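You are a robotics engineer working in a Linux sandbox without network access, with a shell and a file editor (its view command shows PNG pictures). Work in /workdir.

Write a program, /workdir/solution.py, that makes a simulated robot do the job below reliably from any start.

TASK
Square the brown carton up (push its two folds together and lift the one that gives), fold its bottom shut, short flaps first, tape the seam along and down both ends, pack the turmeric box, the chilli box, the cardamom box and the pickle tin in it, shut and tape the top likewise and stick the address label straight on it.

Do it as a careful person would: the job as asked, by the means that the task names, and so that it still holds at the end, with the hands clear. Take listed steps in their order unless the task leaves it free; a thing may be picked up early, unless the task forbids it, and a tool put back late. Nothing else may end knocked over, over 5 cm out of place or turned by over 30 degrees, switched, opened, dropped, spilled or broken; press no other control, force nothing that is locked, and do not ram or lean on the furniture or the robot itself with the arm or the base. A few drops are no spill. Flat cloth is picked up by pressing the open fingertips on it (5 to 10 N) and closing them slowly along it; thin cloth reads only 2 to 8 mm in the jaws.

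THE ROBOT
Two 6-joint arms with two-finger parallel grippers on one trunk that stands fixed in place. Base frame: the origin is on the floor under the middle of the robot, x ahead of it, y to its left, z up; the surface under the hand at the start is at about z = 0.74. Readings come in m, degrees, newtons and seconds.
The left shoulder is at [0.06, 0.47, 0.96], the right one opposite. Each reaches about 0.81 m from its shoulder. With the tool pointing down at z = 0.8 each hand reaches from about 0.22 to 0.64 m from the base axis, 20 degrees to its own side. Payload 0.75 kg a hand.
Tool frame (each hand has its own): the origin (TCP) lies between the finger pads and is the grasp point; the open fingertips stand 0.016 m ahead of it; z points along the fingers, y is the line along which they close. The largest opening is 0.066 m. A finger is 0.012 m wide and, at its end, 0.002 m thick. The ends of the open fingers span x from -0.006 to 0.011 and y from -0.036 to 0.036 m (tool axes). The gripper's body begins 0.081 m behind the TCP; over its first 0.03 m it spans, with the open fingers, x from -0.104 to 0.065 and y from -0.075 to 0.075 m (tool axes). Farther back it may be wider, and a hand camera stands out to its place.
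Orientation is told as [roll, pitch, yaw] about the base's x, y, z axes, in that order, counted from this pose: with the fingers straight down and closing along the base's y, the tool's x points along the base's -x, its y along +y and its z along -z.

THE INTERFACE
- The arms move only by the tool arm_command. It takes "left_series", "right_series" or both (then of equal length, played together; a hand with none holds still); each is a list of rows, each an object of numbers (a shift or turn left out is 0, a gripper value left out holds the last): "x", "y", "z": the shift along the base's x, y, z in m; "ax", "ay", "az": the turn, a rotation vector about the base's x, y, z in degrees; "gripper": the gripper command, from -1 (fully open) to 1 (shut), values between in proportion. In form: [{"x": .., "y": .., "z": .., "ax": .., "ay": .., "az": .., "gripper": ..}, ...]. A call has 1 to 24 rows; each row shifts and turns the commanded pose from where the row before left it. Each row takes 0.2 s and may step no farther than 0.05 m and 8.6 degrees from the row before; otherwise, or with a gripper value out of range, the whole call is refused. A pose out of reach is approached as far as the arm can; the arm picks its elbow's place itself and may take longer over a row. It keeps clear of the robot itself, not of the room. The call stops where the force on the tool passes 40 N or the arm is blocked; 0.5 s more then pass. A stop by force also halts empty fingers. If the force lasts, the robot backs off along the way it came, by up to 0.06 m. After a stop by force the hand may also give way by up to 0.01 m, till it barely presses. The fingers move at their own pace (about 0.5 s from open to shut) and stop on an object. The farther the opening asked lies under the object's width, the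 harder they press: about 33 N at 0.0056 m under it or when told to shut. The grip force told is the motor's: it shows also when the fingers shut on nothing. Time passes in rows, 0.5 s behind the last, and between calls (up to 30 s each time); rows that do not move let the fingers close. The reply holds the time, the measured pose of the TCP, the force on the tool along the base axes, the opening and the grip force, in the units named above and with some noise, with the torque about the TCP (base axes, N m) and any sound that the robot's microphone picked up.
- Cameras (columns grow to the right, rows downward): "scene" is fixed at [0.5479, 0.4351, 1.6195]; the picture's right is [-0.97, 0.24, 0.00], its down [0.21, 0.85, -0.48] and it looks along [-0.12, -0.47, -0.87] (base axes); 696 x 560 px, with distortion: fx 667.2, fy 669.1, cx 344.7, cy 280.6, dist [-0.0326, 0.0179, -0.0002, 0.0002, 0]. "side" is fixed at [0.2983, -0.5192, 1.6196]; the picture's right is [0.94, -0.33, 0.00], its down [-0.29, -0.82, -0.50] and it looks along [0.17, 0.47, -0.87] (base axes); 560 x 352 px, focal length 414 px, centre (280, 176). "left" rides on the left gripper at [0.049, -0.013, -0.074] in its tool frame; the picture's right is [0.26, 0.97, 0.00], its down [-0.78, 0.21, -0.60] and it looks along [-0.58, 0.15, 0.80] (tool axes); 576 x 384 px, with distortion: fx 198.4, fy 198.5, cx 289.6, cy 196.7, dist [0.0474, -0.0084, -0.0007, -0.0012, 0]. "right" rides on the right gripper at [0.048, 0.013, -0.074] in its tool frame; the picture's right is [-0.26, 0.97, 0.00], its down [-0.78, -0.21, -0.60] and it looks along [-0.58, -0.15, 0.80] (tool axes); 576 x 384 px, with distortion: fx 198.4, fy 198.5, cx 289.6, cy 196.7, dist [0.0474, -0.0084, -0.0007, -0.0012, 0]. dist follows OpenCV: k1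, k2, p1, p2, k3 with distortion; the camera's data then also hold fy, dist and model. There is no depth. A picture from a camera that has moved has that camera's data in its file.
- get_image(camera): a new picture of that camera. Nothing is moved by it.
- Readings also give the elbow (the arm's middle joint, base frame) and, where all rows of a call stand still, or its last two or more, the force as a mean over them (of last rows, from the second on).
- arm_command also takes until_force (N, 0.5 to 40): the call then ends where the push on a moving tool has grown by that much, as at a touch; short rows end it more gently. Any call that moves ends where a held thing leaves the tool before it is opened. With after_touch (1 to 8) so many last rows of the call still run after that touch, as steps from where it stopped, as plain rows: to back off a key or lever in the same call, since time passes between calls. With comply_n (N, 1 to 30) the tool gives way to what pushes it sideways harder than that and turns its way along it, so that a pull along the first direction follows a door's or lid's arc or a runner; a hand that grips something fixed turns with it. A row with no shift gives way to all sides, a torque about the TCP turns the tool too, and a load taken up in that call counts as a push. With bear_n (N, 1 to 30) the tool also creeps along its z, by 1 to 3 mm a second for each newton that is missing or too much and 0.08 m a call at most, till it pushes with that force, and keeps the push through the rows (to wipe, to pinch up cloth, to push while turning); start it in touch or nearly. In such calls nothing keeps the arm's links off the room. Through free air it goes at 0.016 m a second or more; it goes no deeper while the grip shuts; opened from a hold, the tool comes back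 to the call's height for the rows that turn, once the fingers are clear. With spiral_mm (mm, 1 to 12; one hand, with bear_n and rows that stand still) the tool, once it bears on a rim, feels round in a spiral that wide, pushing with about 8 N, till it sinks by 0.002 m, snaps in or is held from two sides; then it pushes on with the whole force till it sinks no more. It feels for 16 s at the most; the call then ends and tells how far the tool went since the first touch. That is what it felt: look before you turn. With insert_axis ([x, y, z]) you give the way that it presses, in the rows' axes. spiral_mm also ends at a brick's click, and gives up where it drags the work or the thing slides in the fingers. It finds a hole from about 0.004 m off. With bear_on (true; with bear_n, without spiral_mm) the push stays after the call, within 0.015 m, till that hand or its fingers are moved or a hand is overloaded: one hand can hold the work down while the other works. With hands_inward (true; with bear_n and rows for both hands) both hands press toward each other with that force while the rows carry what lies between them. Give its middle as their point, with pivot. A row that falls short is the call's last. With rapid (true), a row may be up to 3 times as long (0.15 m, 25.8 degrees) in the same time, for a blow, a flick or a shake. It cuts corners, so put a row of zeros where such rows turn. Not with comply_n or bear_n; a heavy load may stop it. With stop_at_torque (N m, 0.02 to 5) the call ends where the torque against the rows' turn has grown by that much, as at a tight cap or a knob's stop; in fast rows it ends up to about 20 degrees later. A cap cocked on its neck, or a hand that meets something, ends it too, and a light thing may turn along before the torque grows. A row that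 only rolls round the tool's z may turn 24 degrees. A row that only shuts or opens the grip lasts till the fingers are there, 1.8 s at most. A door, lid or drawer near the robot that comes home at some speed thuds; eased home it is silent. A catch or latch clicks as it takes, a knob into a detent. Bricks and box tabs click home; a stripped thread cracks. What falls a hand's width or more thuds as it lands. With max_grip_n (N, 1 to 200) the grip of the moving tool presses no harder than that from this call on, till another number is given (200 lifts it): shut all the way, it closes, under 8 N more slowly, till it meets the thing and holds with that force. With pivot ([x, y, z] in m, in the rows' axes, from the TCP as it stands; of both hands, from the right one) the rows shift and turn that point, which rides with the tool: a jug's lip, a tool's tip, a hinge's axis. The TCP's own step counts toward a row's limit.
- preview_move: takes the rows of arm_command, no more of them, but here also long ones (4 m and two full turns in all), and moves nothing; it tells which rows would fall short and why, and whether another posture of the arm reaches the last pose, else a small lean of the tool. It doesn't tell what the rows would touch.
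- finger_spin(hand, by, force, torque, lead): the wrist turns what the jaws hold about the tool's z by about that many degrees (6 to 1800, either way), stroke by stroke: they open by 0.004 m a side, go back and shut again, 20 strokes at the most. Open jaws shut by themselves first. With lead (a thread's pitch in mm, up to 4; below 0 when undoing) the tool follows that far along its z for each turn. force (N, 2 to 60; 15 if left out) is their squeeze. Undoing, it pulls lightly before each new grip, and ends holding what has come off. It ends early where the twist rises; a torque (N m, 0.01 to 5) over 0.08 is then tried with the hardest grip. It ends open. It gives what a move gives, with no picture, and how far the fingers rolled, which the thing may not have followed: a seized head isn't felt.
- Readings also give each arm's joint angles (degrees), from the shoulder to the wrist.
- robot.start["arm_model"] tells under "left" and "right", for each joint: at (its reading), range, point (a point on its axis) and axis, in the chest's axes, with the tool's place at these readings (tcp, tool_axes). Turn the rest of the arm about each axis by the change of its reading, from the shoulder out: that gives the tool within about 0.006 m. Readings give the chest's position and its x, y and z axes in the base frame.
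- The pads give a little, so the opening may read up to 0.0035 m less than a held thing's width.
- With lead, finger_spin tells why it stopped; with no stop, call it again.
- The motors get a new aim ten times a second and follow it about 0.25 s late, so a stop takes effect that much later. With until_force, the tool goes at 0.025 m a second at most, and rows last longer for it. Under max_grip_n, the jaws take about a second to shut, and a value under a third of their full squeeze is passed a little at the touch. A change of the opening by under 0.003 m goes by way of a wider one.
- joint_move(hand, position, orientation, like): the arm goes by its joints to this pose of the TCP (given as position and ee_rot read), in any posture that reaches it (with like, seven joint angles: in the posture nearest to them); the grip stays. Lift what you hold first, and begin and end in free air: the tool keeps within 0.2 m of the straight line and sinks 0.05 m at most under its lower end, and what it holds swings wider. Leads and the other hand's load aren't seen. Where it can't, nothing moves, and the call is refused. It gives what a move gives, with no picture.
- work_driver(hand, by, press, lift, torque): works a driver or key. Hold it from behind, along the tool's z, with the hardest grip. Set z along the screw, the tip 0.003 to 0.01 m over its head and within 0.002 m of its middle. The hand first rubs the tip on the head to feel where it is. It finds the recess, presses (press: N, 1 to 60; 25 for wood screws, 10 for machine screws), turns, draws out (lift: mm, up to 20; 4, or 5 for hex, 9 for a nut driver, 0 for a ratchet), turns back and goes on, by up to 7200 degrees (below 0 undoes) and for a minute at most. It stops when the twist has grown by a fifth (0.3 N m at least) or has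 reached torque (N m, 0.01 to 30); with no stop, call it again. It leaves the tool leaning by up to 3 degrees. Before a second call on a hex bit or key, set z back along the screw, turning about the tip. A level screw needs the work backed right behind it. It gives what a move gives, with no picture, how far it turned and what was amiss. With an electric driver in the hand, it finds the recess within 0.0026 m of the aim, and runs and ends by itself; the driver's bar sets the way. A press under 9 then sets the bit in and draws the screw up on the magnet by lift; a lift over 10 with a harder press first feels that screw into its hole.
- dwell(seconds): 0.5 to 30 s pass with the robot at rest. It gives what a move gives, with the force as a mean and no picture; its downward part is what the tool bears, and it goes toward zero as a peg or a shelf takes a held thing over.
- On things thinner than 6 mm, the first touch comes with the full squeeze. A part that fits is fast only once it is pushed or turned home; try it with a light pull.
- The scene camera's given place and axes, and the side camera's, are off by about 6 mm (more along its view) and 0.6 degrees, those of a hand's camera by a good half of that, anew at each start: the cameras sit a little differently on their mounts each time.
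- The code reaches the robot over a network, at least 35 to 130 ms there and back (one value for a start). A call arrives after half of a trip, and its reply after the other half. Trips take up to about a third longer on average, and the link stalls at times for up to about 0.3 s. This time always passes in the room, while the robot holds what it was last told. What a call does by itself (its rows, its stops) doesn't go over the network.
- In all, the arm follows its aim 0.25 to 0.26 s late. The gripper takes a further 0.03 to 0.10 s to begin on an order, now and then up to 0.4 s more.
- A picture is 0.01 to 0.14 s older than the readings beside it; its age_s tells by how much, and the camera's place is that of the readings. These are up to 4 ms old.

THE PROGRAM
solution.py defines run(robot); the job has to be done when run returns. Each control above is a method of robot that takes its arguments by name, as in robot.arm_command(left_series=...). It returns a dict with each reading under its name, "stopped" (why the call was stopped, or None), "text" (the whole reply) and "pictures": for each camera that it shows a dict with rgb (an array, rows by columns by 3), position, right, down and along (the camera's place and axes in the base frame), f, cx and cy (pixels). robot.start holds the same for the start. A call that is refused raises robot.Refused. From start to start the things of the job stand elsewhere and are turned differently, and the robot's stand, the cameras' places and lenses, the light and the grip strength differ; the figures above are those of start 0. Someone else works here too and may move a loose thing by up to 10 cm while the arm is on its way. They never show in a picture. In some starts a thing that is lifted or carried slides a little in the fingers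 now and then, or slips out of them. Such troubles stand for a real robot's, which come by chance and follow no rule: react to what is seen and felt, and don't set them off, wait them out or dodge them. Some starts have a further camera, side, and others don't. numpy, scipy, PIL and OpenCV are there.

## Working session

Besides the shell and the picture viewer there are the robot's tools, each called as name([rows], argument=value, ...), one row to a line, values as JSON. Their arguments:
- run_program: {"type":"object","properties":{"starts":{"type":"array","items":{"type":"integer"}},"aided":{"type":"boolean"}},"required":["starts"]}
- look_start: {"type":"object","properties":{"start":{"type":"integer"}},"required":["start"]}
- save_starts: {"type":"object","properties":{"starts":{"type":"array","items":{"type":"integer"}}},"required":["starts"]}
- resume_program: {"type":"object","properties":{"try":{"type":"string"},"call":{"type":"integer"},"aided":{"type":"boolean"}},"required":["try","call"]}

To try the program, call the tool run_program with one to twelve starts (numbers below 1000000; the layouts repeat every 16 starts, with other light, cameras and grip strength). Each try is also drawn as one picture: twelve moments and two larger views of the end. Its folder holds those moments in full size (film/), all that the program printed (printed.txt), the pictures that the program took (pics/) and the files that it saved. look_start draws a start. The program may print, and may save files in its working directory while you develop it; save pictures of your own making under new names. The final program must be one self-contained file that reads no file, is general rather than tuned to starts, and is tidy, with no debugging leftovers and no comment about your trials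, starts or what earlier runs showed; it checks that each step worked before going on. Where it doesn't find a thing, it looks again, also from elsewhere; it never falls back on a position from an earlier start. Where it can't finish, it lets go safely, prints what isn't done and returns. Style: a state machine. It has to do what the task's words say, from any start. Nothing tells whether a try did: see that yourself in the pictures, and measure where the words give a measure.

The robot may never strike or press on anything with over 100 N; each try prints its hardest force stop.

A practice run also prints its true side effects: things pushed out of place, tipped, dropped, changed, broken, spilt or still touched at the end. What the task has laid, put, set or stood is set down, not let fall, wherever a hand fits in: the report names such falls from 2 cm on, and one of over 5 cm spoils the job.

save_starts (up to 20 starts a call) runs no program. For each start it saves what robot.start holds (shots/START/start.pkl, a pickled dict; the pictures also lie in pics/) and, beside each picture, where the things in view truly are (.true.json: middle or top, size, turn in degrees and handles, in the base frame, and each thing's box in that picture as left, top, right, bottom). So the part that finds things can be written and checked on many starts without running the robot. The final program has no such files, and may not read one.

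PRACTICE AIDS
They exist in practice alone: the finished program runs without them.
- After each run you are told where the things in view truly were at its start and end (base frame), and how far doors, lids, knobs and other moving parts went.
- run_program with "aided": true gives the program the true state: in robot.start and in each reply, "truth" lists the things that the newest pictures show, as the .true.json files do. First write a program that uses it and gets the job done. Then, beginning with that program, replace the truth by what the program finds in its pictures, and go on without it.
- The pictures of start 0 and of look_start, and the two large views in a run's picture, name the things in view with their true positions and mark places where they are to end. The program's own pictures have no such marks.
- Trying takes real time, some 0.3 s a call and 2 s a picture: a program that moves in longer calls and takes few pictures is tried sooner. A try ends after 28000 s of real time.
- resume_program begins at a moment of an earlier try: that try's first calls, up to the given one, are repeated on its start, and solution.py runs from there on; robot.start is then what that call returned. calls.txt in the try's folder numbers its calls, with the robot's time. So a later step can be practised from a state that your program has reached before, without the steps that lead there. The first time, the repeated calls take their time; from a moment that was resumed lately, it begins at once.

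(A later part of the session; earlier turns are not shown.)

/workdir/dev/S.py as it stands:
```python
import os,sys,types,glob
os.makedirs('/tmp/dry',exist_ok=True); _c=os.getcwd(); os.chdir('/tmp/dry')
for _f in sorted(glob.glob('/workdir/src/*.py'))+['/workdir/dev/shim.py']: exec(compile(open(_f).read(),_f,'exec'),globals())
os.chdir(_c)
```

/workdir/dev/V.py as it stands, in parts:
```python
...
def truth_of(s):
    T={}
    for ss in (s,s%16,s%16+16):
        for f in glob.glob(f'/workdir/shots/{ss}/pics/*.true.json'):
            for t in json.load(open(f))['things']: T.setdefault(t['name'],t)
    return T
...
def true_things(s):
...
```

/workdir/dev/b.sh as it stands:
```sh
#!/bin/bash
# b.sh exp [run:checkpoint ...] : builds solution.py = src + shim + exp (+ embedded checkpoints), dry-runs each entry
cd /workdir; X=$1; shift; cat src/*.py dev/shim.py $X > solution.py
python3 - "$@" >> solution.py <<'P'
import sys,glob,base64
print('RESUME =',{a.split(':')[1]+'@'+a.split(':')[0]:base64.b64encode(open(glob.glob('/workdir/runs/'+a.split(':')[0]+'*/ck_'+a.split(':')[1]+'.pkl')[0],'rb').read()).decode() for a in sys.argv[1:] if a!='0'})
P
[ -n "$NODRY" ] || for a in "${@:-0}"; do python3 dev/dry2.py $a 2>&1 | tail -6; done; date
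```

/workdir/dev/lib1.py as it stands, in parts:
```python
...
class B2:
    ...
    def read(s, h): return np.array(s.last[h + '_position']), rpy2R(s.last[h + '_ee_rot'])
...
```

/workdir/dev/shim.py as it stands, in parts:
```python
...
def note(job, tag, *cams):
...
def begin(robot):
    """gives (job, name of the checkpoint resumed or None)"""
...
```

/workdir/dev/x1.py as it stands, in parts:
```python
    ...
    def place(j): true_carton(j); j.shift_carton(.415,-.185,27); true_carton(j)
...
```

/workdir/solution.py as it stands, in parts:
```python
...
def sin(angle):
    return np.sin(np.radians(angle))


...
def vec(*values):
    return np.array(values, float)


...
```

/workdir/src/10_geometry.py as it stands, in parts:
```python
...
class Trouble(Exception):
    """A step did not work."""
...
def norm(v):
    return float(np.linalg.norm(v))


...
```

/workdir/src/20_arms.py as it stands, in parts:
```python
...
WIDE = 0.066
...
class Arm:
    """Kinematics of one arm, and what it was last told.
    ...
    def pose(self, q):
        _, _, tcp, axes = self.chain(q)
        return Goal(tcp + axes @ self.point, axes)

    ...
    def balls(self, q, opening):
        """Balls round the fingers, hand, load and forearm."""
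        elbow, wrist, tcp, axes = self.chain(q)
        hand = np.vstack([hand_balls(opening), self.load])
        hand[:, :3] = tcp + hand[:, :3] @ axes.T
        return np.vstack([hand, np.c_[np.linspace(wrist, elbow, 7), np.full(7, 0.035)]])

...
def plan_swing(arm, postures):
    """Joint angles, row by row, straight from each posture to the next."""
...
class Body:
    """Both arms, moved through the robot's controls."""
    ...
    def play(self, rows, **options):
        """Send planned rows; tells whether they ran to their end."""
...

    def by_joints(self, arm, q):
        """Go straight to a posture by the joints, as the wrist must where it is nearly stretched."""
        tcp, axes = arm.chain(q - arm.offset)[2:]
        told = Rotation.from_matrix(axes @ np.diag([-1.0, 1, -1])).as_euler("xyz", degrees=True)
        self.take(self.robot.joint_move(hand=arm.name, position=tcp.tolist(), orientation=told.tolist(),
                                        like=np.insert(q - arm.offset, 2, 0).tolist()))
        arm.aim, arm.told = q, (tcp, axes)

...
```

```bash
cd /workdir && cat > dev/t2.py <<'E'
exec(open('/workdir/dev/V.py').read())
for s in range(16):
    o=true_things(s); T=truth_of(s); g=T.get('red tape gun')
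    print(s,'B %.3f %.3f %4.0f'%o['flat'][:3],'| gun',g and (g['handles'][0][:2] if g.get('handles') else None,g['yaw']),'|',' '.join('%s %.2f %.2f %4.0f'%(n[:3],o[n].x,o[n].y,o[n].yaw) for n in GOODS),'| F %.2f %.2f %3.0f'%o['feeder'][:3])
print(sorted({n for s in range(32) for n in truth_of(s)}))
E
python3 dev/t2.py
```

```text
0 B 0.446 -0.205    0 | gun None | tur 0.31 0.11  -90 chi 0.37 0.23 -142 car 0.45 0.10   70 pic 0.47 0.26  174 | F 0.57 0.17   0
1 B 0.456 -0.351   -2 | gun None | tur 0.38 0.23  -31 chi 0.39 0.07   30 car 0.54 0.22  149 pic 0.38 -0.05  126 | F 0.58 0.04   1
2 B 0.496 -0.305    0 | gun None | tur 0.35 -0.01  166 chi 0.40 0.15 -157 car 0.50 0.02  -80 pic 0.51 0.21   25 | F 0.62 0.07   0
3 B 0.509 -0.127    0 | gun None | tur 0.32 0.11  -31 chi 0.38 0.31  -90 car 0.41 0.18  -91 pic 0.62 0.35  -14 | F 0.54 0.23  -1
4 B 0.506 -0.306   -4 | gun None | tur 0.45 0.02   -6 chi 0.44 0.16   25 car 0.55 0.03  -98 pic 0.51 0.29  -64 | F 0.66 0.15  27
5 B 0.514 -0.335   -8 | gun None | tur 0.41 -0.01   93 chi 0.36 0.14 -142 car 0.50 0.11   18 pic 0.57 0.20  134 | F 0.62 0.07   0
6 B 0.475 -0.200    7 | gun None | tur 0.38 0.14  131 chi 0.41 0.30  102 car 0.53 0.13   35 pic 0.51 0.30 -106 | F 0.60 0.29  11
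7 B 0.478 -0.325  -11 | gun None | tur 0.40 0.24  103 chi 0.37 0.13   26 car 0.40 0.03 -151 pic 0.56 -0.01 -155 | F 0.58 0.17 -18
8 B 0.469 -0.326   -6 | gun None | tur 0.33 0.05 -159 chi 0.32 0.18   78 car 0.46 -0.01  115 pic 0.48 0.16   77 | F 0.57 0.03 -10
9 B 0.481 -0.358    2 | gun None | tur 0.33 0.00  -82 chi 0.37 0.20  -50 car 0.46 -0.01  -56 pic 0.49 0.09  -39 | F 0.58 -0.01  -3
10 B 0.411 -0.284   10 | gun None | tur 0.32 0.04   47 chi 0.36 0.29   94 car 0.48 0.06  -59 pic 0.34 0.17 -124 | F 0.62 0.11 -23
11 B 0.446 -0.205    0 | gun None | tur 0.28 0.10  -86 chi 0.47 0.16 -125 car 0.47 0.30    8 pic 0.37 0.32  -64 | F 0.57 0.17   0
12 B 0.446 -0.355    0 | gun None | tur 0.34 -0.06  -23 chi 0.38 0.05  -87 car 0.47 -0.07   82 pic 0.40 0.17   62 | F 0.57 0.01   0
13 B 0.460 -0.251   -1 | gun None | tur 0.35 0.12    4 chi 0.38 0.25   23 car 0.47 0.05 -159 pic 0.55 0.30  117 | F 0.58 0.14   8
14 B 0.480 -0.318   15 | gun None | tur 0.37 0.03   98 chi 0.34 0.16 -138 car 0.48 0.09  -82 pic 0.52 0.22 -166 | F 0.62 0.06 -29
15 B 0.428 -0.241   12 | gun None | tur 0.38 0.07   25 chi 0.39 0.24 -168 car 0.56 0.11   73 pic 0.50 0.28  -88 | F 0.59 0.25  -4
['address label', 'brown carton', 'brown carton back bottom flap', 'brown carton back top flap', 'brown carton back wall', 'brown carton front bottom flap', 'brown carton front top flap', 'brown carton inside', 'brown carton left bottom flap', 'brown carton left top flap', 'brown carton left wall', 'brown carton right bottom flap', 'brown carton right top flap', 'brown carton right wall', 'cardamom box', 'carton leaflet', 'chilli box', 'label feeder', 'pickle tin', 'turmeric box']
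```

```bash
cd /workdir && python3 - <<'E'
import re
p='src/20_arms.py'; s=open(p).read()
s=s.replace('''    def by_joints(self, arm, q):''','''    def swing_both(self, *ends):
        """Take both arms at once straight to postures, high over the table and each on its own side."""
        count = max(len(plan_swing(arm, [arm.aim, end])) for arm, end in zip(self.arms, ends))
        rows = [{arm: (arm.aim + (end - arm.aim) * part, WIDE) for arm, end in zip(self.arms, ends)}
                for part in np.linspace(0, 1, count + 1)[1:]]
        if not self.play(rows + rows[-1:]):
            raise Trouble("an arm was stopped on its way")

    def by_joints(self, arm, q):''')
open(p,'w').write(s)
E
cat > dev/x6.py <<'E'
TOUR={'right':[(34,-1,122,37,33,46), (-41,-31,162,71,49,138), (-64,10,143,57,89,89), (-49,17,126,60,91,84), (66,-1,126,-51,56,-7), (65,-4,123,-48,44,-105), (30,31,65,-8,91,-79), (-20,24,93,45,92,-85)],
'left':[(70,-13,142,-86,29,-69), (75,13,116,-65,50,-76), (76,22,102,-65,45,-83), (7,19,106,63,62,-137), (39,47,46,2,91,-32), (61,11,99,-2,32,13), (-4,21,115,77,71,100), (-6,22,96,66,86,80)]}
def run(robot):
    j,ck=begin(robot); b=j.body
    b.swing_both(b.REST,b.REST); j.note('rest','scene','side','left','right')
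    for l,r in zip(TOUR['left'],TOUR['right']):
        b.swing_both(vec(*l),vec(*r)); j.note('tour','left','right')
    b.swing_both(b.REST,b.REST); j.note('rest','scene')
E
cat > dev/t.py <<'E'
exec(open('/workdir/dev/V.py').read()); exec(open('/workdir/dev/x6.py').read())
L,R=Arm('left'),Arm('right')
T={n:[Body.REST]+[vec(*q) for q in TOUR[n]]+[Body.REST] for n in TOUR}
for k in range(9):
    o=[]
    for p in np.linspace(0,1,21):
        a=L.balls(T['left'][k]*(1-p)+p*T['left'][k+1],WIDE); b=R.balls(T['right'][k]*(1-p)+p*T['right'][k+1],WIDE)
        g=(np.linalg.norm(a[:,None,:3]-b[:,:3],axis=2)-a[:,3:]-b[:,3]).min()
        o.append([g,(a[:,2]-a[:,3]).min(),(b[:,2]-b[:,3]).min(),-(a[:,0]+a[:,3]).max(),-(b[:,0]+b[:,3]).max()])
    print(k,np.min(o,axis=0).round(3),L.pose(T['left'][k+1]).place.round(2),R.pose(T['right'][k+1]).place.round(2),len(plan_swing(L,T['left'][k:k+2])),len(plan_swing(R,T['right'][k:k+2])))
for s in range(16): t=truth_of(s).get('carton leaflet'); print(s,t and (t['centre'],t['size'],t['yaw'],t['tilt']))
E
python3 dev/t.py
```

```text
0 [ 0.301  0.929  0.912 -0.421 -0.451] [0.28 0.16 0.95] [ 0.37 -0.18  0.93] 31 10
1 [ 0.301  0.9    0.89  -0.328 -0.432] [0.32 0.1  0.91] [ 0.31 -0.48  0.92] 4 25
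2 [ 0.469  0.898  0.882 -0.335 -0.328] [0.32 0.01 0.91] [ 0.29 -0.52  0.92] 3 7
3 [ 0.476  0.834  0.882 -0.534 -0.382] [0.47 0.25 0.92] [ 0.36 -0.53  0.93] 20 3
4 [ 0.26   0.88   0.84  -0.568 -0.429] [0.48 0.12 0.89] [ 0.32 -0.22  0.93] 13 39
5 [ 0.106  0.889  0.905 -0.559 -0.351] [0.32 0.01 0.97] [ 0.33 -0.16  0.96] 7 13
6 [ 0.106  0.872  0.94  -0.51  -0.564] [0.46 0.3  0.92] [ 0.49 -0.26  0.94] 29 15
7 [ 0.428  0.891  0.904 -0.559 -0.579] [0.48 0.32 0.99] [ 0.46 -0.45  0.94] 6 12
8 [ 0.729  0.94   0.917 -0.559 -0.545] [0.32 0.45 1.15] [ 0.32 -0.45  1.15] 20 12
0 None
1 None
2 None
3 None
4 None
5 None
6 None
7 None
8 None
9 None
10 ([0.701, -0.217, 0.873], [0.42, 0.193, 0.265], -88.0, 0)
11 None
12 None
13 None
14 None
15 None
```

```bash
cd /workdir && python3 - <<'E'
p='src/20_arms.py'; s=open(p).read()
s=s.replace('''        """Take both arms at once straight to postures, high over the table and each on its own side."""
''','''        """Take both arms at once, in an upward bow, to postures high over the table and each on its own side."""
''').replace('''        rows = [{arm: (arm.aim + (end - arm.aim) * part, WIDE) for arm, end in zip(self.arms, ends)}
                for part in np.linspace(0, 1, count + 1)[1:]]
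''','''        bow = vec(0, -min(count * 0.6, 12), 0, 0, 0, 0)
        rows = [{arm: (arm.aim + (end - arm.aim) * part + bow * sin(180 * part), WIDE)
                 for arm, end in zip(self.arms, ends)} for part in np.linspace(0, 1, int(count * 1.2) + 2)[1:]]
''')
open(p,'w').write(s)
E
dev/b.sh dev/x6.py
```

```text
dry ok, t 66.0
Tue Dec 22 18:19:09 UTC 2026
```

run_program(starts=[0,1,2,3,4,5,6,7,8,9,10,11], aided=true)

```text
start 0: the program ran to its end; ended at 65 s after 37 calls; force stops 0; side effects: none; picture: runs/050_start0/film.png
truly, at the start (base frame, m): brown carton middle [0.446, -0.085, 0.742], turned -90.0 degrees; turmeric box middle [0.313, 0.108, 0.757], turned -90.0 degrees; brown carton inside top [0.401, -0.085, 0.828], turned -90.0 degrees; chilli box middle [0.371, 0.229, 0.757], turned -142.0 degrees; cardamom box middle [0.453, 0.101, 0.755], turned 70.0 degrees; pickle tin middle [0.473, 0.26, 0.761], turned 174.0 degrees; address label middle [0.566, 0.165, 0.815], turned -90.0 degrees; brown carton left bottom flap middle [0.356, -0.05, 0.749], turned to 0.0 degrees (shut 90.0, open 0.0); brown carton front bottom flap middle [0.352, -0.085, 0.742], turned to 0.0 degrees (shut 90.0, open 0.0); brown carton left wall middle [0.446, -0.05, 0.749], turned to 2.0 degrees (shut 90.0, open 0.0); brown carton back bottom flap middle [0.352, -0.255, 0.752], turned to 0.0 degrees (shut 90.0, open 0.0); brown carton back wall middle [0.446, -0.255, 0.752], turned to 178.0 degrees (shut 90.0, open 0.0); brown carton left top flap middle [0.536, -0.05, 0.749], turned to 0.0 degrees (shut 90.0, open 0.0); brown carton front top flap middle [0.54, -0.085, 0.742], turned to 0.0 degrees (shut 90.0, open 0.0); brown carton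 back top flap middle [0.54, -0.255, 0.752], turned to 0.0 degrees (shut 90.0, open 0.0); label feeder middle [0.592, 0.165, 0.777], turned -90.0 degrees
truly, at the end (base frame, m): brown carton middle [0.446, -0.085, 0.742], turned -90.0 degrees; turmeric box middle [0.313, 0.108, 0.757], turned -90.0 degrees; brown carton inside top [0.401, -0.085, 0.828], turned -90.0 degrees; chilli box middle [0.371, 0.229, 0.757], turned -142.0 degrees; cardamom box middle [0.453, 0.101, 0.755], turned 70.0 degrees; pickle tin middle [0.473, 0.26, 0.761], turned 174.0 degrees; address label middle [0.566, 0.165, 0.815], turned -90.0 degrees; red tape gun middle [0.455, -0.506, 0.769], turned 10.0 degrees
truly, parts that move: brown carton left bottom flap turns from 90 (shut) to 0 (open) degrees: 0 at the start, 0 to 0 on the way, 0 at the end; brown carton front bottom flap turns from 90 (shut) to 0 (open) degrees: 0 at the start, 0 to 0 on the way, 0 at the end; brown carton left wall turns from 90 (shut) to 0 (open) degrees: 2 at the start, 2 to 2 on the way, 2 at the end; brown carton back bottom flap turns from 90 (shut) to 0 (open) degrees: 0 at the start, 0 to 0 on the way, 0 at the end; brown carton back wall turns from 90 (shut) to 0 (open) degrees: 178 at the start, 178 to 178 on the way, 178 at the end; brown carton left top flap turns from 90 (shut) to 0 (open) degrees: 0 at the start, 0 to 0 on the way, 0 at the end; brown carton front top flap turns from 90 (shut) to 0 (open) degrees: 0 at the start, 0 to 0 on the way, 0 at the end; brown carton back top flap turns from 90 (shut) to 0 (open) degrees: 0 at the start, 0 to 0 on the way, 0 at the end

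start 1: the program ran to its end; ended at 64 s after 37 calls; force stops 0; side effects: none; picture: runs/050_start1/film.png
truly, at the start (base frame, m): brown carton middle [0.46, -0.231, 0.742], turned -92.0 degrees; turmeric box middle [0.382, 0.225, 0.757], turned -31.0 degrees; brown carton inside top [0.415, -0.229, 0.828], turned -92.0 degrees; chilli box middle [0.388, 0.072, 0.757], turned 30.0 degrees; cardamom box middle [0.539, 0.222, 0.755], turned 149.0 degrees; pickle tin middle [0.383, -0.047, 0.761], turned 126.0 degrees; address label middle [0.578, 0.038, 0.815], turned -89.0 degrees; brown carton left bottom flap middle [0.371, -0.192, 0.749], turned to 0.0 degrees (shut 90.0, open 0.0); brown carton front bottom flap middle [0.366, -0.227, 0.742], turned to 0.0 degrees (shut 90.0, open 0.0); brown carton left wall middle [0.461, -0.196, 0.749], turned to 2.0 degrees (shut 90.0, open 0.0); brown carton back bottom flap middle [0.359, -0.397, 0.752], turned to 0.0 degrees (shut 90.0, open 0.0); brown carton back wall middle [0.453, -0.401, 0.752], turned to 178.0 degrees (shut 90.0, open 0.0); brown carton left top flap middle [0.551, -0.199, 0.749], turned to 0.0 degrees (shut 90.0, open 0.0); brown carton front top flap middle [0.554, -0.235, 0.742], turned to 0.0 degrees (shut 90.0, open 0.0); brown carton right bottom flap middle [0.362, -0.432, 0.745], turned to -0.0 degrees (shut 90.0, open 0.0); brown carton right wall middle [0.452, -0.436, 0.745], turned to 2.0 degrees (shut 90.0, open 0.0)
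truly, at the end (base frame, m): brown carton middle [0.46, -0.231, 0.742], turned -92.0 degrees; turmeric box middle [0.382, 0.225, 0.757], turned -31.0 degrees; brown carton inside top [0.415, -0.229, 0.828], turned -92.0 degrees; chilli box middle [0.388, 0.072, 0.757], turned 30.0 degrees; cardamom box middle [0.539, 0.222, 0.755], turned 149.0 degrees; pickle tin middle [0.383, -0.047, 0.761], turned 126.0 degrees; address label middle [0.578, 0.038, 0.815], turned -89.0 degrees; brown carton back bottom flap middle [0.359, -0.397, 0.752], turned to 0.0 degrees (shut 90.0, open 0.0); brown carton right bottom flap middle [0.362, -0.432, 0.745], turned to -0.0 degrees (shut 90.0, open 0.0)
truly, parts that move: brown carton left bottom flap turns from 90 (shut) to 0 (open) degrees: 0 at the start, 0 to 0 on the way, 0 at the end; brown carton front bottom flap turns from 90 (shut) to 0 (open) degrees: 0 at the start, 0 to 0 on the way, 0 at the end; brown carton left wall turns from 90 (shut) to 0 (open) degrees: 2 at the start, 2 to 2 on the way, 2 at the end; brown carton back bottom flap turns from 90 (shut) to 0 (open) degrees: 0 at the start, 0 to 0 on the way, 0 at the end; brown carton back wall turns from 90 (shut) to 0 (open) degrees: 178 at the start, 178 to 178 on the way, 178 at the end; brown carton left top flap turns from 90 (shut) to 0 (open) degrees: 0 at the start, 0 to 0 on the way, 0 at the end; brown carton front top flap turns from 90 (shut) to 0 (open) degrees: 0 at the start, 0 to 0 on the way, 0 at the end; brown carton right bottom flap turns from 90 (shut) to 0 (open) degrees: -0 at the start, -0 to -0 on the way, -0 at the end

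start 2: the program ran to its end; ended at 65 s after 37 calls; force stops 0; side effects: none; picture: runs/050_start2/film.png
truly, at the start (base frame, m): brown carton middle [0.496, -0.185, 0.742], turned -90.0 degrees; turmeric box middle [0.35, -0.007, 0.757], turned 166.0 degrees; brown carton inside top [0.451, -0.185, 0.828], turned -90.0 degrees; chilli box middle [0.399, 0.149, 0.757], turned -157.0 degrees; cardamom box middle [0.501, 0.02, 0.755], turned -80.0 degrees; pickle tin middle [0.51, 0.212, 0.761], turned 25.0 degrees; address label middle [0.616, 0.065, 0.815], turned -90.0 degrees; brown carton left bottom flap middle [0.406, -0.15, 0.749], turned to 0.0 degrees (shut 90.0, open 0.0); brown carton front bottom flap middle [0.402, -0.185, 0.742], turned to 0.0 degrees (shut 90.0, open 0.0); brown carton left wall middle [0.496, -0.15, 0.749], turned to 2.0 degrees (shut 90.0, open 0.0); brown carton back bottom flap middle [0.402, -0.355, 0.752], turned to 0.0 degrees (shut 90.0, open 0.0); brown carton right bottom flap middle [0.406, -0.39, 0.745], turned to -0.0 degrees (shut 90.0, open 0.0); brown carton back wall middle [0.496, -0.355, 0.752], turned to 178.0 degrees (shut 90.0, open 0.0); label feeder middle [0.642, 0.065, 0.777], turned -90.0 degrees; brown carton left top flap middle [0.586, -0.15, 0.749], turned to 0.0 degrees (shut 90.0, open 0.0); brown carton front top flap middle [0.59, -0.185, 0.742], turned to 0.0 degrees (shut 90.0, open 0.0)
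truly, at the end (base frame, m): brown carton middle [0.496, -0.185, 0.742], turned -90.0 degrees; turmeric box middle [0.35, -0.007, 0.757], turned 166.0 degrees; brown carton inside top [0.451, -0.185, 0.828], turned -90.0 degrees; chilli box middle [0.399, 0.149, 0.757], turned -157.0 degrees; cardamom box middle [0.501, 0.02, 0.755], turned -80.0 degrees; pickle tin middle [0.51, 0.212, 0.761], turned 25.0 degrees; address label middle [0.616, 0.065, 0.815], turned -90.0 degrees; brown carton back bottom flap middle [0.402, -0.355, 0.752], turned to 0.0 degrees (shut 90.0, open 0.0); brown carton right bottom flap middle [0.406, -0.39, 0.745], turned to -0.0 degrees (shut 90.0, open 0.0)
truly, parts that move: brown carton left bottom flap turns from 90 (shut) to 0 (open) degrees: 0 at the start, 0 to 0 on the way, 0 at the end; brown carton front bottom flap turns from 90 (shut) to 0 (open) degrees: 0 at the start, 0 to 0 on the way, 0 at the end; brown carton left wall turns from 90 (shut) to 0 (open) degrees: 2 at the start, 2 to 2 on the way, 2 at the end; brown carton back bottom flap turns from 90 (shut) to 0 (open) degrees: 0 at the start, 0 to 0 on the way, 0 at the end; brown carton right bottom flap turns from 90 (shut) to 0 (open) degrees: -0 at the start, -0 to -0 on the way, -0 at the end; brown carton back wall turns from 90 (shut) to 0 (open) degrees: 178 at the start, 178 to 178 on the way, 178 at the end; brown carton left top flap turns from 90 (shut) to 0 (open) degrees: 0 at the start, 0 to 0 on the way, 0 at the end; brown carton front top flap turns from 90 (shut) to 0 (open) degrees: 0 at the start, 0 to 0 on the way, 0 at the end

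start 3: the program ran to its end; ended at 67 s after 37 calls; force stops 0; side effects: none; picture: runs/050_start3/film.png
truly, at the start (base frame, m): brown carton middle [0.509, -0.007, 0.742], turned -90.0 degrees; turmeric box middle [0.318, 0.113, 0.757], turned -31.0 degrees; brown carton inside top [0.464, -0.007, 0.828], turned -90.0 degrees; chilli box middle [0.377, 0.314, 0.757], turned -90.0 degrees; cardamom box middle [0.412, 0.184, 0.755], turned -91.0 degrees; pickle tin middle [0.616, 0.351, 0.761], turned -14.0 degrees; address label middle [0.539, 0.225, 0.815], turned -91.0 degrees; label feeder middle [0.565, 0.225, 0.777], turned -91.0 degrees; brown carton front bottom flap middle [0.415, -0.007, 0.742], turned to 0.0 degrees (shut 90.0, open 0.0); brown carton left bottom flap middle [0.419, 0.028, 0.749], turned to 0.0 degrees (shut 90.0, open 0.0); brown carton back bottom flap middle [0.417, -0.177, 0.752], turned to 0.0 degrees (shut 90.0, open 0.0); brown carton right bottom flap middle [0.421, -0.212, 0.745], turned to -0.0 degrees (shut 90.0, open 0.0); brown carton left wall middle [0.509, 0.028, 0.749], turned to 2.0 degrees (shut 90.0, open 0.0); brown carton back wall middle [0.511, -0.177, 0.752], turned to 178.0 degrees (shut 90.0, open 0.0); brown carton right wall middle [0.511, -0.212, 0.745], turned to 2.0 degrees (shut 90.0, open 0.0); brown carton left top flap middle [0.599, 0.029, 0.749], turned to 0.0 degrees (shut 90.0, open 0.0)
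truly, at the end (base frame, m): brown carton middle [0.509, -0.007, 0.742], turned -90.0 degrees; turmeric box middle [0.318, 0.113, 0.757], turned -31.0 degrees; brown carton inside top [0.464, -0.007, 0.828], turned -90.0 degrees; chilli box middle [0.377, 0.314, 0.757], turned -90.0 degrees; cardamom box middle [0.412, 0.184, 0.755], turned -91.0 degrees; pickle tin middle [0.616, 0.351, 0.761], turned -14.0 degrees; address label middle [0.539, 0.225, 0.815], turned -91.0 degrees
truly, parts that move: brown carton front bottom flap turns from 90 (shut) to 0 (open) degrees: 0 at the start, 0 to 0 on the way, 0 at the end; brown carton left bottom flap turns from 90 (shut) to 0 (open) degrees: 0 at the start, 0 to 0 on the way, 0 at the end; brown carton back bottom flap turns from 90 (shut) to 0 (open) degrees: 0 at the start, 0 to 0 on the way, 0 at the end; brown carton right bottom flap turns from 90 (shut) to 0 (open) degrees: -0 at the start, -0 to -0 on the way, -0 at the end; brown carton left wall turns from 90 (shut) to 0 (open) degrees: 2 at the start, 2 to 2 on the way, 2 at the end; brown carton back wall turns from 90 (shut) to 0 (open) degrees: 178 at the start, 178 to 178 on the way, 178 at the end; brown carton right wall turns from 90 (shut) to 0 (open) degrees: 2 at the start, 2 to 2 on the way, 2 at the end; brown carton left top flap turns from 90 (shut) to 0 (open) degrees: 0 at the start, 0 to 0 on the way, 0 at the end

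start 4: the program ran to its end; ended at 67 s after 37 calls; force stops 0; side effects: none; picture: runs/050_start4/film.png
truly, at the start (base frame, m): turmeric box middle [0.446, 0.02, 0.757], turned -6.0 degrees; brown carton inside top [0.47, -0.183, 0.828], turned -94.0 degrees; chilli box middle [0.438, 0.157, 0.757], turned 25.0 degrees; cardamom box middle [0.547, 0.028, 0.755], turned -98.0 degrees; pickle tin middle [0.507, 0.291, 0.761], turned -64.0 degrees; address label middle [0.657, 0.147, 0.815], turned -63.0 degrees; brown carton front bottom flap middle [0.421, -0.18, 0.742], turned to 0.0 degrees (shut 90.0, open 0.0); brown carton left bottom flap middle [0.427, -0.145, 0.749], turned to 0.0 degrees (shut 90.0, open 0.0); brown carton back bottom flap middle [0.41, -0.35, 0.752], turned to 0.0 degrees (shut 90.0, open 0.0); brown carton right bottom flap middle [0.412, -0.385, 0.745], turned to -0.0 degrees (shut 90.0, open 0.0); brown carton left wall middle [0.516, -0.151, 0.749], turned to 2.0 degrees (shut 90.0, open 0.0); brown carton back wall middle [0.503, -0.356, 0.752], turned to 178.0 degrees (shut 90.0, open 0.0); brown carton right wall middle [0.501, -0.391, 0.745], turned to 2.0 degrees (shut 90.0, open 0.0); brown carton front top flap middle [0.608, -0.192, 0.742], turned to 0.0 degrees (shut 90.0, open 0.0); brown carton left top flap middle [0.606, -0.157, 0.749], turned to 0.0 degrees (shut 90.0, open 0.0); brown carton back top flap middle [0.597, -0.361, 0.752], turned to 0.0 degrees (shut 90.0, open 0.0)
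truly, at the end (base frame, m): brown carton middle [0.514, -0.186, 0.742], turned -94.0 degrees; turmeric box middle [0.446, 0.02, 0.757], turned -6.0 degrees; brown carton inside top [0.47, -0.183, 0.828], turned -94.0 degrees; chilli box middle [0.438, 0.157, 0.757], turned 25.0 degrees; cardamom box middle [0.547, 0.028, 0.755], turned -98.0 degrees; pickle tin middle [0.507, 0.291, 0.761], turned -64.0 degrees; address label middle [0.657, 0.147, 0.815], turned -63.0 degrees; brown carton back bottom flap middle [0.41, -0.35, 0.752], turned to 0.0 degrees (shut 90.0, open 0.0); brown carton right bottom flap middle [0.412, -0.385, 0.745], turned to -0.0 degrees (shut 90.0, open 0.0)
truly, parts that move: brown carton front bottom flap turns from 90 (shut) to 0 (open) degrees: 0 at the start, 0 to 0 on the way, 0 at the end; brown carton left bottom flap turns from 90 (shut) to 0 (open) degrees: 0 at the start, 0 to 0 on the way, 0 at the end; brown carton back bottom flap turns from 90 (shut) to 0 (open) degrees: 0 at the start, 0 to 0 on the way, 0 at the end; brown carton right bottom flap turns from 90 (shut) to 0 (open) degrees: -0 at the start, -0 to -0 on the way, -0 at the end; brown carton left wall turns from 90 (shut) to 0 (open) degrees: 2 at the start, 2 to 2 on the way, 2 at the end; brown carton back wall turns from 90 (shut) to 0 (open) degrees: 178 at the start, 178 to 178 on the way, 178 at the end; brown carton right wall turns from 90 (shut) to 0 (open) degrees: 2 at the start, 2 to 2 on the way, 2 at the end; brown carton front top flap turns from 90 (shut) to 0 (open) degrees: 0 at the start, 0 to 0 on the way, 0 at the end

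start 5: the program ran to its end; ended at 66 s after 37 calls; force stops 0; side effects: none; picture: runs/050_start5/film.png
truly, at the start (base frame, m): brown carton middle [0.531, -0.216, 0.742], turned -98.0 degrees; turmeric box middle [0.413, -0.015, 0.757], turned 93.0 degrees; brown carton inside top [0.487, -0.21, 0.828], turned -98.0 degrees; chilli box middle [0.358, 0.141, 0.757], turned -142.0 degrees; cardamom box middle [0.497, 0.106, 0.755], turned 18.0 degrees; pickle tin middle [0.574, 0.2, 0.761], turned 134.0 degrees; address label middle [0.616, 0.065, 0.815], turned -90.0 degrees; brown carton left bottom flap middle [0.447, -0.169, 0.749], turned to 0.0 degrees (shut 90.0, open 0.0); brown carton front bottom flap middle [0.438, -0.203, 0.742], turned to 0.0 degrees (shut 90.0, open 0.0); brown carton left wall middle [0.536, -0.181, 0.749], turned to 2.0 degrees (shut 90.0, open 0.0); brown carton back bottom flap middle [0.415, -0.371, 0.752], turned to 0.0 degrees (shut 90.0, open 0.0); brown carton right bottom flap middle [0.414, -0.407, 0.745], turned to -0.0 degrees (shut 90.0, open 0.0); brown carton back wall middle [0.508, -0.384, 0.752], turned to 178.0 degrees (shut 90.0, open 0.0); brown carton left top flap middle [0.625, -0.194, 0.749], turned to 0.0 degrees (shut 90.0, open 0.0); brown carton front top flap middle [0.624, -0.229, 0.742], turned to 0.0 degrees (shut 90.0, open 0.0)
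truly, at the end (base frame, m): brown carton middle [0.531, -0.216, 0.742], turned -98.0 degrees; turmeric box middle [0.413, -0.015, 0.757], turned 93.0 degrees; brown carton inside top [0.487, -0.21, 0.828], turned -98.0 degrees; chilli box middle [0.358, 0.141, 0.757], turned -142.0 degrees; cardamom box middle [0.497, 0.106, 0.755], turned 18.0 degrees; pickle tin middle [0.574, 0.2, 0.761], turned 134.0 degrees; address label middle [0.616, 0.065, 0.815], turned -90.0 degrees; brown carton back bottom flap middle [0.415, -0.371, 0.752], turned to 0.0 degrees (shut 90.0, open 0.0); brown carton right bottom flap middle [0.414, -0.407, 0.745], turned to -0.0 degrees (shut 90.0, open 0.0)
truly, parts that move: brown carton left bottom flap turns from 90 (shut) to 0 (open) degrees: 0 at the start, 0 to 0 on the way, 0 at the end; brown carton front bottom flap turns from 90 (shut) to 0 (open) degrees: 0 at the start, 0 to 0 on the way, 0 at the end; brown carton left wall turns from 90 (shut) to 0 (open) degrees: 2 at the start, 2 to 2 on the way, 2 at the end; brown carton back bottom flap turns from 90 (shut) to 0 (open) degrees: 0 at the start, 0 to 0 on the way, 0 at the end; brown carton right bottom flap turns from 90 (shut) to 0 (open) degrees: -0 at the start, -0 to -0 on the way, -0 at the end; brown carton back wall turns from 90 (shut) to 0 (open) degrees: 178 at the start, 178 to 178 on the way, 178 at the end; brown carton left top flap turns from 90 (shut) to 0 (open) degrees: 0 at the start, 0 to 0 on the way, 0 at the end; brown carton front top flap turns from 90 (shut) to 0 (open) degrees: 0 at the start, 0 to 0 on the way, 0 at the end

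start 6: the program ran to its end; ended at 66 s after 37 calls; force stops 0; side effects: none; picture: runs/050_start6/film.png
truly, at the start (base frame, m): brown carton middle [0.46, -0.081, 0.742], turned -83.0 degrees; turmeric box middle [0.381, 0.138, 0.757], turned 131.0 degrees; brown carton inside top [0.415, -0.086, 0.828], turned -83.0 degrees; chilli box middle [0.406, 0.3, 0.757], turned 102.0 degrees; cardamom box middle [0.531, 0.131, 0.755], turned 35.0 degrees; pickle tin middle [0.507, 0.305, 0.761], turned -106.0 degrees; address label middle [0.602, 0.286, 0.815], turned -79.0 degrees; brown carton left bottom flap middle [0.366, -0.057, 0.749], turned to 0.0 degrees (shut 90.0, open 0.0); brown carton front bottom flap middle [0.367, -0.093, 0.742], turned to 0.0 degrees (shut 90.0, open 0.0); brown carton left wall middle [0.455, -0.046, 0.749], turned to 2.0 degrees (shut 90.0, open 0.0); brown carton left top flap middle [0.544, -0.034, 0.749], turned to 0.0 degrees (shut 90.0, open 0.0); brown carton back bottom flap middle [0.389, -0.261, 0.752], turned to 0.0 degrees (shut 90.0, open 0.0); brown carton front top flap middle [0.553, -0.068, 0.742], turned to 0.0 degrees (shut 90.0, open 0.0); brown carton back wall middle [0.482, -0.249, 0.752], turned to 178.0 degrees (shut 90.0, open 0.0); brown carton right bottom flap middle [0.397, -0.296, 0.745], turned to -0.0 degrees (shut 90.0, open 0.0); label feeder middle [0.628, 0.291, 0.777], turned -79.0 degrees
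truly, at the end (base frame, m): brown carton middle [0.46, -0.081, 0.742], turned -83.0 degrees; turmeric box middle [0.381, 0.138, 0.757], turned 131.0 degrees; brown carton inside top [0.415, -0.086, 0.828], turned -83.0 degrees; chilli box middle [0.406, 0.3, 0.757], turned 102.0 degrees; cardamom box middle [0.531, 0.131, 0.755], turned 35.0 degrees; pickle tin middle [0.507, 0.305, 0.761], turned -106.0 degrees; address label middle [0.602, 0.286, 0.815], turned -79.0 degrees
truly, parts that move: brown carton left bottom flap turns from 90 (shut) to 0 (open) degrees: 0 at the start, 0 to 0 on the way, 0 at the end; brown carton front bottom flap turns from 90 (shut) to 0 (open) degrees: 0 at the start, 0 to 0 on the way, 0 at the end; brown carton left wall turns from 90 (shut) to 0 (open) degrees: 2 at the start, 2 to 2 on the way, 2 at the end; brown carton left top flap turns from 90 (shut) to 0 (open) degrees: 0 at the start, 0 to 0 on the way, 0 at the end; brown carton back bottom flap turns from 90 (shut) to 0 (open) degrees: 0 at the start, 0 to 0 on the way, 0 at the end; brown carton front top flap turns from 90 (shut) to 0 (open) degrees: 0 at the start, 0 to 0 on the way, 0 at the end; brown carton back wall turns from 90 (shut) to 0 (open) degrees: 178 at the start, 178 to 178 on the way, 178 at the end; brown carton right bottom flap turns from 90 (shut) to 0 (open) degrees: -0 at the start, -0 to -0 on the way, -0 at the end

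start 7: the program ran to its end; ended at 68 s after 37 calls; force stops 0; side effects: none; picture: runs/050_start7/film.png
truly, at the start (base frame, m): brown carton middle [0.501, -0.207, 0.742], turned -101.0 degrees; turmeric box middle [0.395, 0.243, 0.757], turned 103.0 degrees; brown carton inside top [0.457, -0.198, 0.828], turned -101.0 degrees; chilli box middle [0.371, 0.132, 0.757], turned 26.0 degrees; cardamom box middle [0.398, 0.026, 0.755], turned -151.0 degrees; pickle tin middle [0.555, -0.014, 0.761], turned -155.0 degrees; address label middle [0.576, 0.165, 0.815], turned -108.0 degrees; brown carton back bottom flap middle [0.375, -0.355, 0.752], turned to 0.0 degrees (shut 90.0, open 0.0); brown carton front bottom flap middle [0.409, -0.188, 0.742], turned to 0.0 degrees (shut 90.0, open 0.0); brown carton left bottom flap middle [0.42, -0.155, 0.749], turned to 0.0 degrees (shut 90.0, open 0.0); brown carton back wall middle [0.467, -0.374, 0.752], turned to 178.0 degrees (shut 90.0, open 0.0); brown carton right bottom flap middle [0.372, -0.39, 0.745], turned to -0.0 degrees (shut 90.0, open 0.0); brown carton left wall middle [0.508, -0.173, 0.749], turned to 2.0 degrees (shut 90.0, open 0.0); brown carton right wall middle [0.46, -0.408, 0.745], turned to 2.0 degrees (shut 90.0, open 0.0); brown carton back top flap middle [0.559, -0.392, 0.752], turned to 0.0 degrees (shut 90.0, open 0.0); brown carton front top flap middle [0.593, -0.226, 0.742], turned to 0.0 degrees (shut 90.0, open 0.0)
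truly, at the end (base frame, m): brown carton middle [0.501, -0.207, 0.742], turned -101.0 degrees; turmeric box middle [0.395, 0.243, 0.757], turned 103.0 degrees; brown carton inside top [0.457, -0.198, 0.828], turned -101.0 degrees; chilli box middle [0.371, 0.132, 0.757], turned 26.0 degrees; cardamom box middle [0.398, 0.026, 0.755], turned -151.0 degrees; pickle tin middle [0.555, -0.014, 0.761], turned -155.0 degrees; address label middle [0.576, 0.165, 0.815], turned -108.0 degrees; brown carton right bottom flap middle [0.372, -0.39, 0.745], turned to -0.0 degrees (shut 90.0, open 0.0); brown carton back bottom flap middle [0.375, -0.355, 0.752], turned to 0.0 degrees (shut 90.0, open 0.0)
truly, parts that move: brown carton back bottom flap turns from 90 (shut) to 0 (open) degrees: 0 at the start, 0 to 0 on the way, 0 at the end; brown carton front bottom flap turns from 90 (shut) to 0 (open) degrees: 0 at the start, 0 to 0 on the way, 0 at the end; brown carton left bottom flap turns from 90 (shut) to 0 (open) degrees: 0 at the start, 0 to 0 on the way, 0 at the end; brown carton back wall turns from 90 (shut) to 0 (open) degrees: 178 at the start, 178 to 178 on the way, 178 at the end; brown carton right bottom flap turns from 90 (shut) to 0 (open) degrees: -0 at the start, -0 to -0 on the way, -0 at the end; brown carton left wall turns from 90 (shut) to 0 (open) degrees: 2 at the start, 2 to 2 on the way, 2 at the end; brown carton right wall turns from 90 (shut) to 0 (open) degrees: 2 at the start, 2 to 2 on the way, 2 at the end; brown carton back top flap turns from 90 (shut) to 0 (open) degrees: 0 at the start, 0 to 0 on the way, 0 at the end

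start 8: the program ran to its end; ended at 64 s after 37 calls; force stops 0; side effects: none; picture: runs/050_start8/film.png
truly, at the start (base frame, m): brown carton middle [0.482, -0.207, 0.742], turned -96.0 degrees; turmeric box middle [0.327, 0.05, 0.757], turned -159.0 degrees; brown carton inside top [0.438, -0.202, 0.828], turned -96.0 degrees; chilli box middle [0.321, 0.176, 0.757], turned 78.0 degrees; cardamom box middle [0.462, -0.011, 0.755], turned 115.0 degrees; pickle tin middle [0.481, 0.164, 0.761], turned 77.0 degrees; address label middle [0.572, 0.027, 0.815], turned -100.0 degrees; brown carton left bottom flap middle [0.397, -0.162, 0.749], turned to 0.0 degrees (shut 90.0, open 0.0); brown carton front bottom flap middle [0.389, -0.197, 0.742], turned to 0.0 degrees (shut 90.0, open 0.0); brown carton left wall middle [0.486, -0.172, 0.749], turned to 2.0 degrees (shut 90.0, open 0.0); brown carton back bottom flap middle [0.37, -0.366, 0.752], turned to 0.0 degrees (shut 90.0, open 0.0); brown carton left top flap middle [0.575, -0.182, 0.749], turned to 0.0 degrees (shut 90.0, open 0.0); brown carton back wall middle [0.463, -0.376, 0.752], turned to 178.0 degrees (shut 90.0, open 0.0); label feeder middle [0.598, 0.023, 0.777], turned -100.0 degrees; brown carton front top flap middle [0.575, -0.218, 0.742], turned to 0.0 degrees (shut 90.0, open 0.0); brown carton back top flap middle [0.556, -0.387, 0.752], turned to -0.1 degrees (shut 90.0, open 0.0)
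truly, at the end (base frame, m): brown carton middle [0.482, -0.207, 0.742], turned -96.0 degrees; turmeric box middle [0.327, 0.05, 0.757], turned -159.0 degrees; brown carton inside top [0.438, -0.202, 0.828], turned -96.0 degrees; chilli box middle [0.321, 0.176, 0.757], turned 78.0 degrees; cardamom box middle [0.462, -0.011, 0.755], turned 115.0 degrees; pickle tin middle [0.481, 0.164, 0.761], turned 77.0 degrees; address label middle [0.572, 0.027, 0.815], turned -100.0 degrees; brown carton back bottom flap middle [0.37, -0.366, 0.752], turned to 0.0 degrees (shut 90.0, open 0.0)
truly, parts that move: brown carton left bottom flap turns from 90 (shut) to 0 (open) degrees: 0 at the start, 0 to 0 on the way, 0 at the end; brown carton front bottom flap turns from 90 (shut) to 0 (open) degrees: 0 at the start, 0 to 0 on the way, 0 at the end; brown carton left wall turns from 90 (shut) to 0 (open) degrees: 2 at the start, 2 to 2 on the way, 2 at the end; brown carton back bottom flap turns from 90 (shut) to 0 (open) degrees: 0 at the start, 0 to 0 on the way, 0 at the end; brown carton left top flap turns from 90 (shut) to 0 (open) degrees: 0 at the start, 0 to 0 on the way, 0 at the end; brown carton back wall turns from 90 (shut) to 0 (open) degrees: 178 at the start, 178 to 178 on the way, 178 at the end; brown carton front top flap turns from 90 (shut) to 0 (open) degrees: 0 at the start, 0 to 0 on the way, 0 at the end; brown carton back top flap turns from 90 (shut) to 0 (open) degrees: -0.1 at the start, -0.1 to -0.1 on the way, -0.1 at the end

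start 9: the program ran to its end; ended at 65 s after 37 calls; force stops 0; side effects: none; picture: runs/050_start9/film.png
truly, at the start (base frame, m): brown carton middle [0.477, -0.238, 0.742], turned -88.0 degrees; turmeric box middle [0.329, 0.003, 0.757], turned -82.0 degrees; brown carton inside top [0.433, -0.24, 0.828], turned -88.0 degrees; chilli box middle [0.366, 0.199, 0.757], turned -50.0 degrees; cardamom box middle [0.461, -0.011, 0.755], turned -56.0 degrees; pickle tin middle [0.49, 0.088, 0.761], turned -39.0 degrees; address label middle [0.581, -0.005, 0.815], turned -93.0 degrees; brown carton left bottom flap middle [0.386, -0.206, 0.749], turned to 0.0 degrees (shut 90.0, open 0.0); brown carton front bottom flap middle [0.384, -0.242, 0.742], turned to 0.0 degrees (shut 90.0, open 0.0); brown carton left wall middle [0.476, -0.203, 0.749], turned to 2.0 degrees (shut 90.0, open 0.0); brown carton back bottom flap middle [0.39, -0.411, 0.752], turned to 0.0 degrees (shut 90.0, open 0.0); label feeder middle [0.607, -0.006, 0.777], turned -93.0 degrees; brown carton left top flap middle [0.566, -0.2, 0.749], turned to 0.0 degrees (shut 90.0, open 0.0); brown carton back wall middle [0.483, -0.408, 0.752], turned to 178.0 degrees (shut 90.0, open 0.0); brown carton front top flap middle [0.571, -0.235, 0.742], turned to 0.0 degrees (shut 90.0, open 0.0); brown carton right bottom flap middle [0.395, -0.446, 0.745], turned to -0.0 degrees (shut 90.0, open 0.0)
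truly, at the end (base frame, m): brown carton middle [0.477, -0.238, 0.742], turned -88.0 degrees; turmeric box middle [0.329, 0.003, 0.757], turned -82.0 degrees; brown carton inside top [0.433, -0.24, 0.828], turned -88.0 degrees; chilli box middle [0.366, 0.199, 0.757], turned -50.0 degrees; cardamom box middle [0.461, -0.011, 0.755], turned -56.0 degrees; pickle tin middle [0.49, 0.088, 0.761], turned -39.0 degrees; address label middle [0.581, -0.005, 0.815], turned -93.0 degrees; brown carton back bottom flap middle [0.39, -0.411, 0.752], turned to 0.0 degrees (shut 90.0, open 0.0); brown carton right bottom flap middle [0.395, -0.446, 0.745], turned to -0.0 degrees (shut 90.0, open 0.0)
truly, parts that move: brown carton left bottom flap turns from 90 (shut) to 0 (open) degrees: 0 at the start, 0 to 0 on the way, 0 at the end; brown carton front bottom flap turns from 90 (shut) to 0 (open) degrees: 0 at the start, 0 to 0 on the way, 0 at the end; brown carton left wall turns from 90 (shut) to 0 (open) degrees: 2 at the start, 2 to 2 on the way, 2 at the end; brown carton back bottom flap turns from 90 (shut) to 0 (open) degrees: 0 at the start, 0 to 0 on the way, 0 at the end; brown carton left top flap turns from 90 (shut) to 0 (open) degrees: 0 at the start, 0 to 0 on the way, 0 at the end; brown carton back wall turns from 90 (shut) to 0 (open) degrees: 178 at the start, 178 to 178 on the way, 178 at the end; brown carton front top flap turns from 90 (shut) to 0 (open) degrees: 0 at the start, 0 to 0 on the way, 0 at the end; brown carton right bottom flap turns from 90 (shut) to 0 (open) degrees: -0 at the start, -0 to -0 on the way, -0 at the end

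start 10: the program ran to its end; ended at 64 s after 37 calls; force stops 0; side effects: none; picture: runs/050_start10/film.png
truly, at the start (base frame, m): brown carton middle [0.39, -0.166, 0.742], turned -80.0 degrees; turmeric box middle [0.323, 0.043, 0.757], turned 47.0 degrees; brown carton inside top [0.346, -0.174, 0.828], turned -80.0 degrees; chilli box middle [0.364, 0.286, 0.757], turned 94.0 degrees; cardamom box middle [0.481, 0.057, 0.755], turned -59.0 degrees; pickle tin middle [0.34, 0.173, 0.761], turned -124.0 degrees; address label middle [0.621, 0.108, 0.815], turned -113.0 degrees; brown carton left wall middle [0.384, -0.132, 0.749], turned to 2.0 degrees (shut 90.0, open 0.0); brown carton left bottom flap middle [0.296, -0.148, 0.749], turned to 0.0 degrees (shut 90.0, open 0.0); brown carton front bottom flap middle [0.298, -0.183, 0.742], turned to 0.0 degrees (shut 90.0, open 0.0); brown carton left top flap middle [0.473, -0.116, 0.749], turned to 0.0 degrees (shut 90.0, open 0.0); brown carton front top flap middle [0.483, -0.15, 0.742], turned to 0.0 degrees (shut 90.0, open 0.0); brown carton back wall middle [0.42, -0.334, 0.752], turned to 178.0 degrees (shut 90.0, open 0.0); brown carton back bottom flap middle [0.328, -0.35, 0.752], turned to 0.0 degrees (shut 90.0, open 0.0); brown carton back top flap middle [0.512, -0.317, 0.752], turned to 0.0 degrees (shut 90.0, open 0.0); carton leaflet middle [0.701, -0.217, 0.873], turned -88.0 degrees
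truly, at the end (base frame, m): brown carton middle [0.39, -0.166, 0.742], turned -80.0 degrees; turmeric box middle [0.323, 0.043, 0.757], turned 47.0 degrees; brown carton inside top [0.346, -0.174, 0.828], turned -80.0 degrees; chilli box middle [0.364, 0.286, 0.757], turned 94.0 degrees; cardamom box middle [0.481, 0.057, 0.755], turned -59.0 degrees; pickle tin middle [0.34, 0.173, 0.761], turned -124.0 degrees; address label middle [0.621, 0.108, 0.815], turned -113.0 degrees; brown carton back bottom flap middle [0.328, -0.35, 0.752], turned to 0.0 degrees (shut 90.0, open 0.0)
truly, parts that move: brown carton left wall turns from 90 (shut) to 0 (open) degrees: 2 at the start, 2 to 2 on the way, 2 at the end; brown carton left bottom flap turns from 90 (shut) to 0 (open) degrees: 0 at the start, 0 to 0 on the way, 0 at the end; brown carton front bottom flap turns from 90 (shut) to 0 (open) degrees: 0 at the start, 0 to 0 on the way, 0 at the end; brown carton left top flap turns from 90 (shut) to 0 (open) degrees: 0 at the start, 0 to 0 on the way, 0 at the end; brown carton front top flap turns from 90 (shut) to 0 (open) degrees: 0 at the start, 0 to 0 on the way, 0 at the end; brown carton back wall turns from 90 (shut) to 0 (open) degrees: 178 at the start, 178 to 178 on the way, 178 at the end; brown carton back bottom flap turns from 90 (shut) to 0 (open) degrees: 0 at the start, 0 to 0 on the way, 0 at the end; brown carton back top flap turns from 90 (shut) to 0 (open) degrees: 0 at the start, 0 to 0 on the way, 0 at the end

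start 11: the program ran to its end; ended at 67 s after 37 calls; force stops 0; side effects: none; picture: runs/050_start11/film.png
truly, at the start (base frame, m): brown carton middle [0.446, -0.085, 0.742], turned -90.0 degrees; turmeric box middle [0.285, 0.101, 0.757], turned -86.0 degrees; brown carton inside top [0.401, -0.085, 0.828], turned -90.0 degrees; chilli box middle [0.465, 0.156, 0.757], turned -125.0 degrees; cardamom box middle [0.471, 0.298, 0.755], turned 8.0 degrees; pickle tin middle [0.367, 0.317, 0.761], turned -64.0 degrees; address label middle [0.566, 0.165, 0.815], turned -90.0 degrees; brown carton left bottom flap middle [0.356, -0.05, 0.749], turned to 0.0 degrees (shut 90.0, open 0.0); brown carton front bottom flap middle [0.352, -0.085, 0.742], turned to 0.0 degrees (shut 90.0, open 0.0); brown carton left wall middle [0.446, -0.05, 0.749], turned to 2.0 degrees (shut 90.0, open 0.0); brown carton back bottom flap middle [0.352, -0.255, 0.752], turned to 0.0 degrees (shut 90.0, open 0.0); brown carton left top flap middle [0.536, -0.05, 0.749], turned to 0.0 degrees (shut 90.0, open 0.0); brown carton front top flap middle [0.54, -0.085, 0.742], turned to 0.0 degrees (shut 90.0, open 0.0); brown carton back wall middle [0.446, -0.255, 0.752], turned to 178.0 degrees (shut 90.0, open 0.0); brown carton right bottom flap middle [0.356, -0.29, 0.745], turned to -0.0 degrees (shut 90.0, open 0.0); brown carton right wall middle [0.446, -0.29, 0.745], turned to 2.0 degrees (shut 90.0, open 0.0)
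truly, at the end (base frame, m): brown carton middle [0.446, -0.085, 0.742], turned -90.0 degrees; turmeric box middle [0.285, 0.101, 0.757], turned -86.0 degrees; brown carton inside top [0.401, -0.085, 0.828], turned -90.0 degrees; chilli box middle [0.465, 0.156, 0.757], turned -125.0 degrees; cardamom box middle [0.471, 0.298, 0.755], turned 8.0 degrees; pickle tin middle [0.367, 0.317, 0.761], turned -64.0 degrees; address label middle [0.566, 0.165, 0.815], turned -90.0 degrees; red tape gun middle [0.455, -0.506, 0.769], turned 10.0 degrees
truly, parts that move: brown carton left bottom flap turns from 90 (shut) to 0 (open) degrees: 0 at the start, 0 to 0 on the way, 0 at the end; brown carton front bottom flap turns from 90 (shut) to 0 (open) degrees: 0 at the start, 0 to 0 on the way, 0 at the end; brown carton left wall turns from 90 (shut) to 0 (open) degrees: 2 at the start, 2 to 2 on the way, 2 at the end; brown carton back bottom flap turns from 90 (shut) to 0 (open) degrees: 0 at the start, 0 to 0 on the way, 0 at the end; brown carton left top flap turns from 90 (shut) to 0 (open) degrees: 0 at the start, 0 to 0 on the way, 0 at the end; brown carton front top flap turns from 90 (shut) to 0 (open) degrees: 0 at the start, 0 to 0 on the way, 0 at the end; brown carton back wall turns from 90 (shut) to 0 (open) degrees: 178 at the start, 178 to 178 on the way, 178 at the end; brown carton right bottom flap turns from 90 (shut) to 0 (open) degrees: -0 at the start, -0 to -0 on the way, -0 at the end
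```

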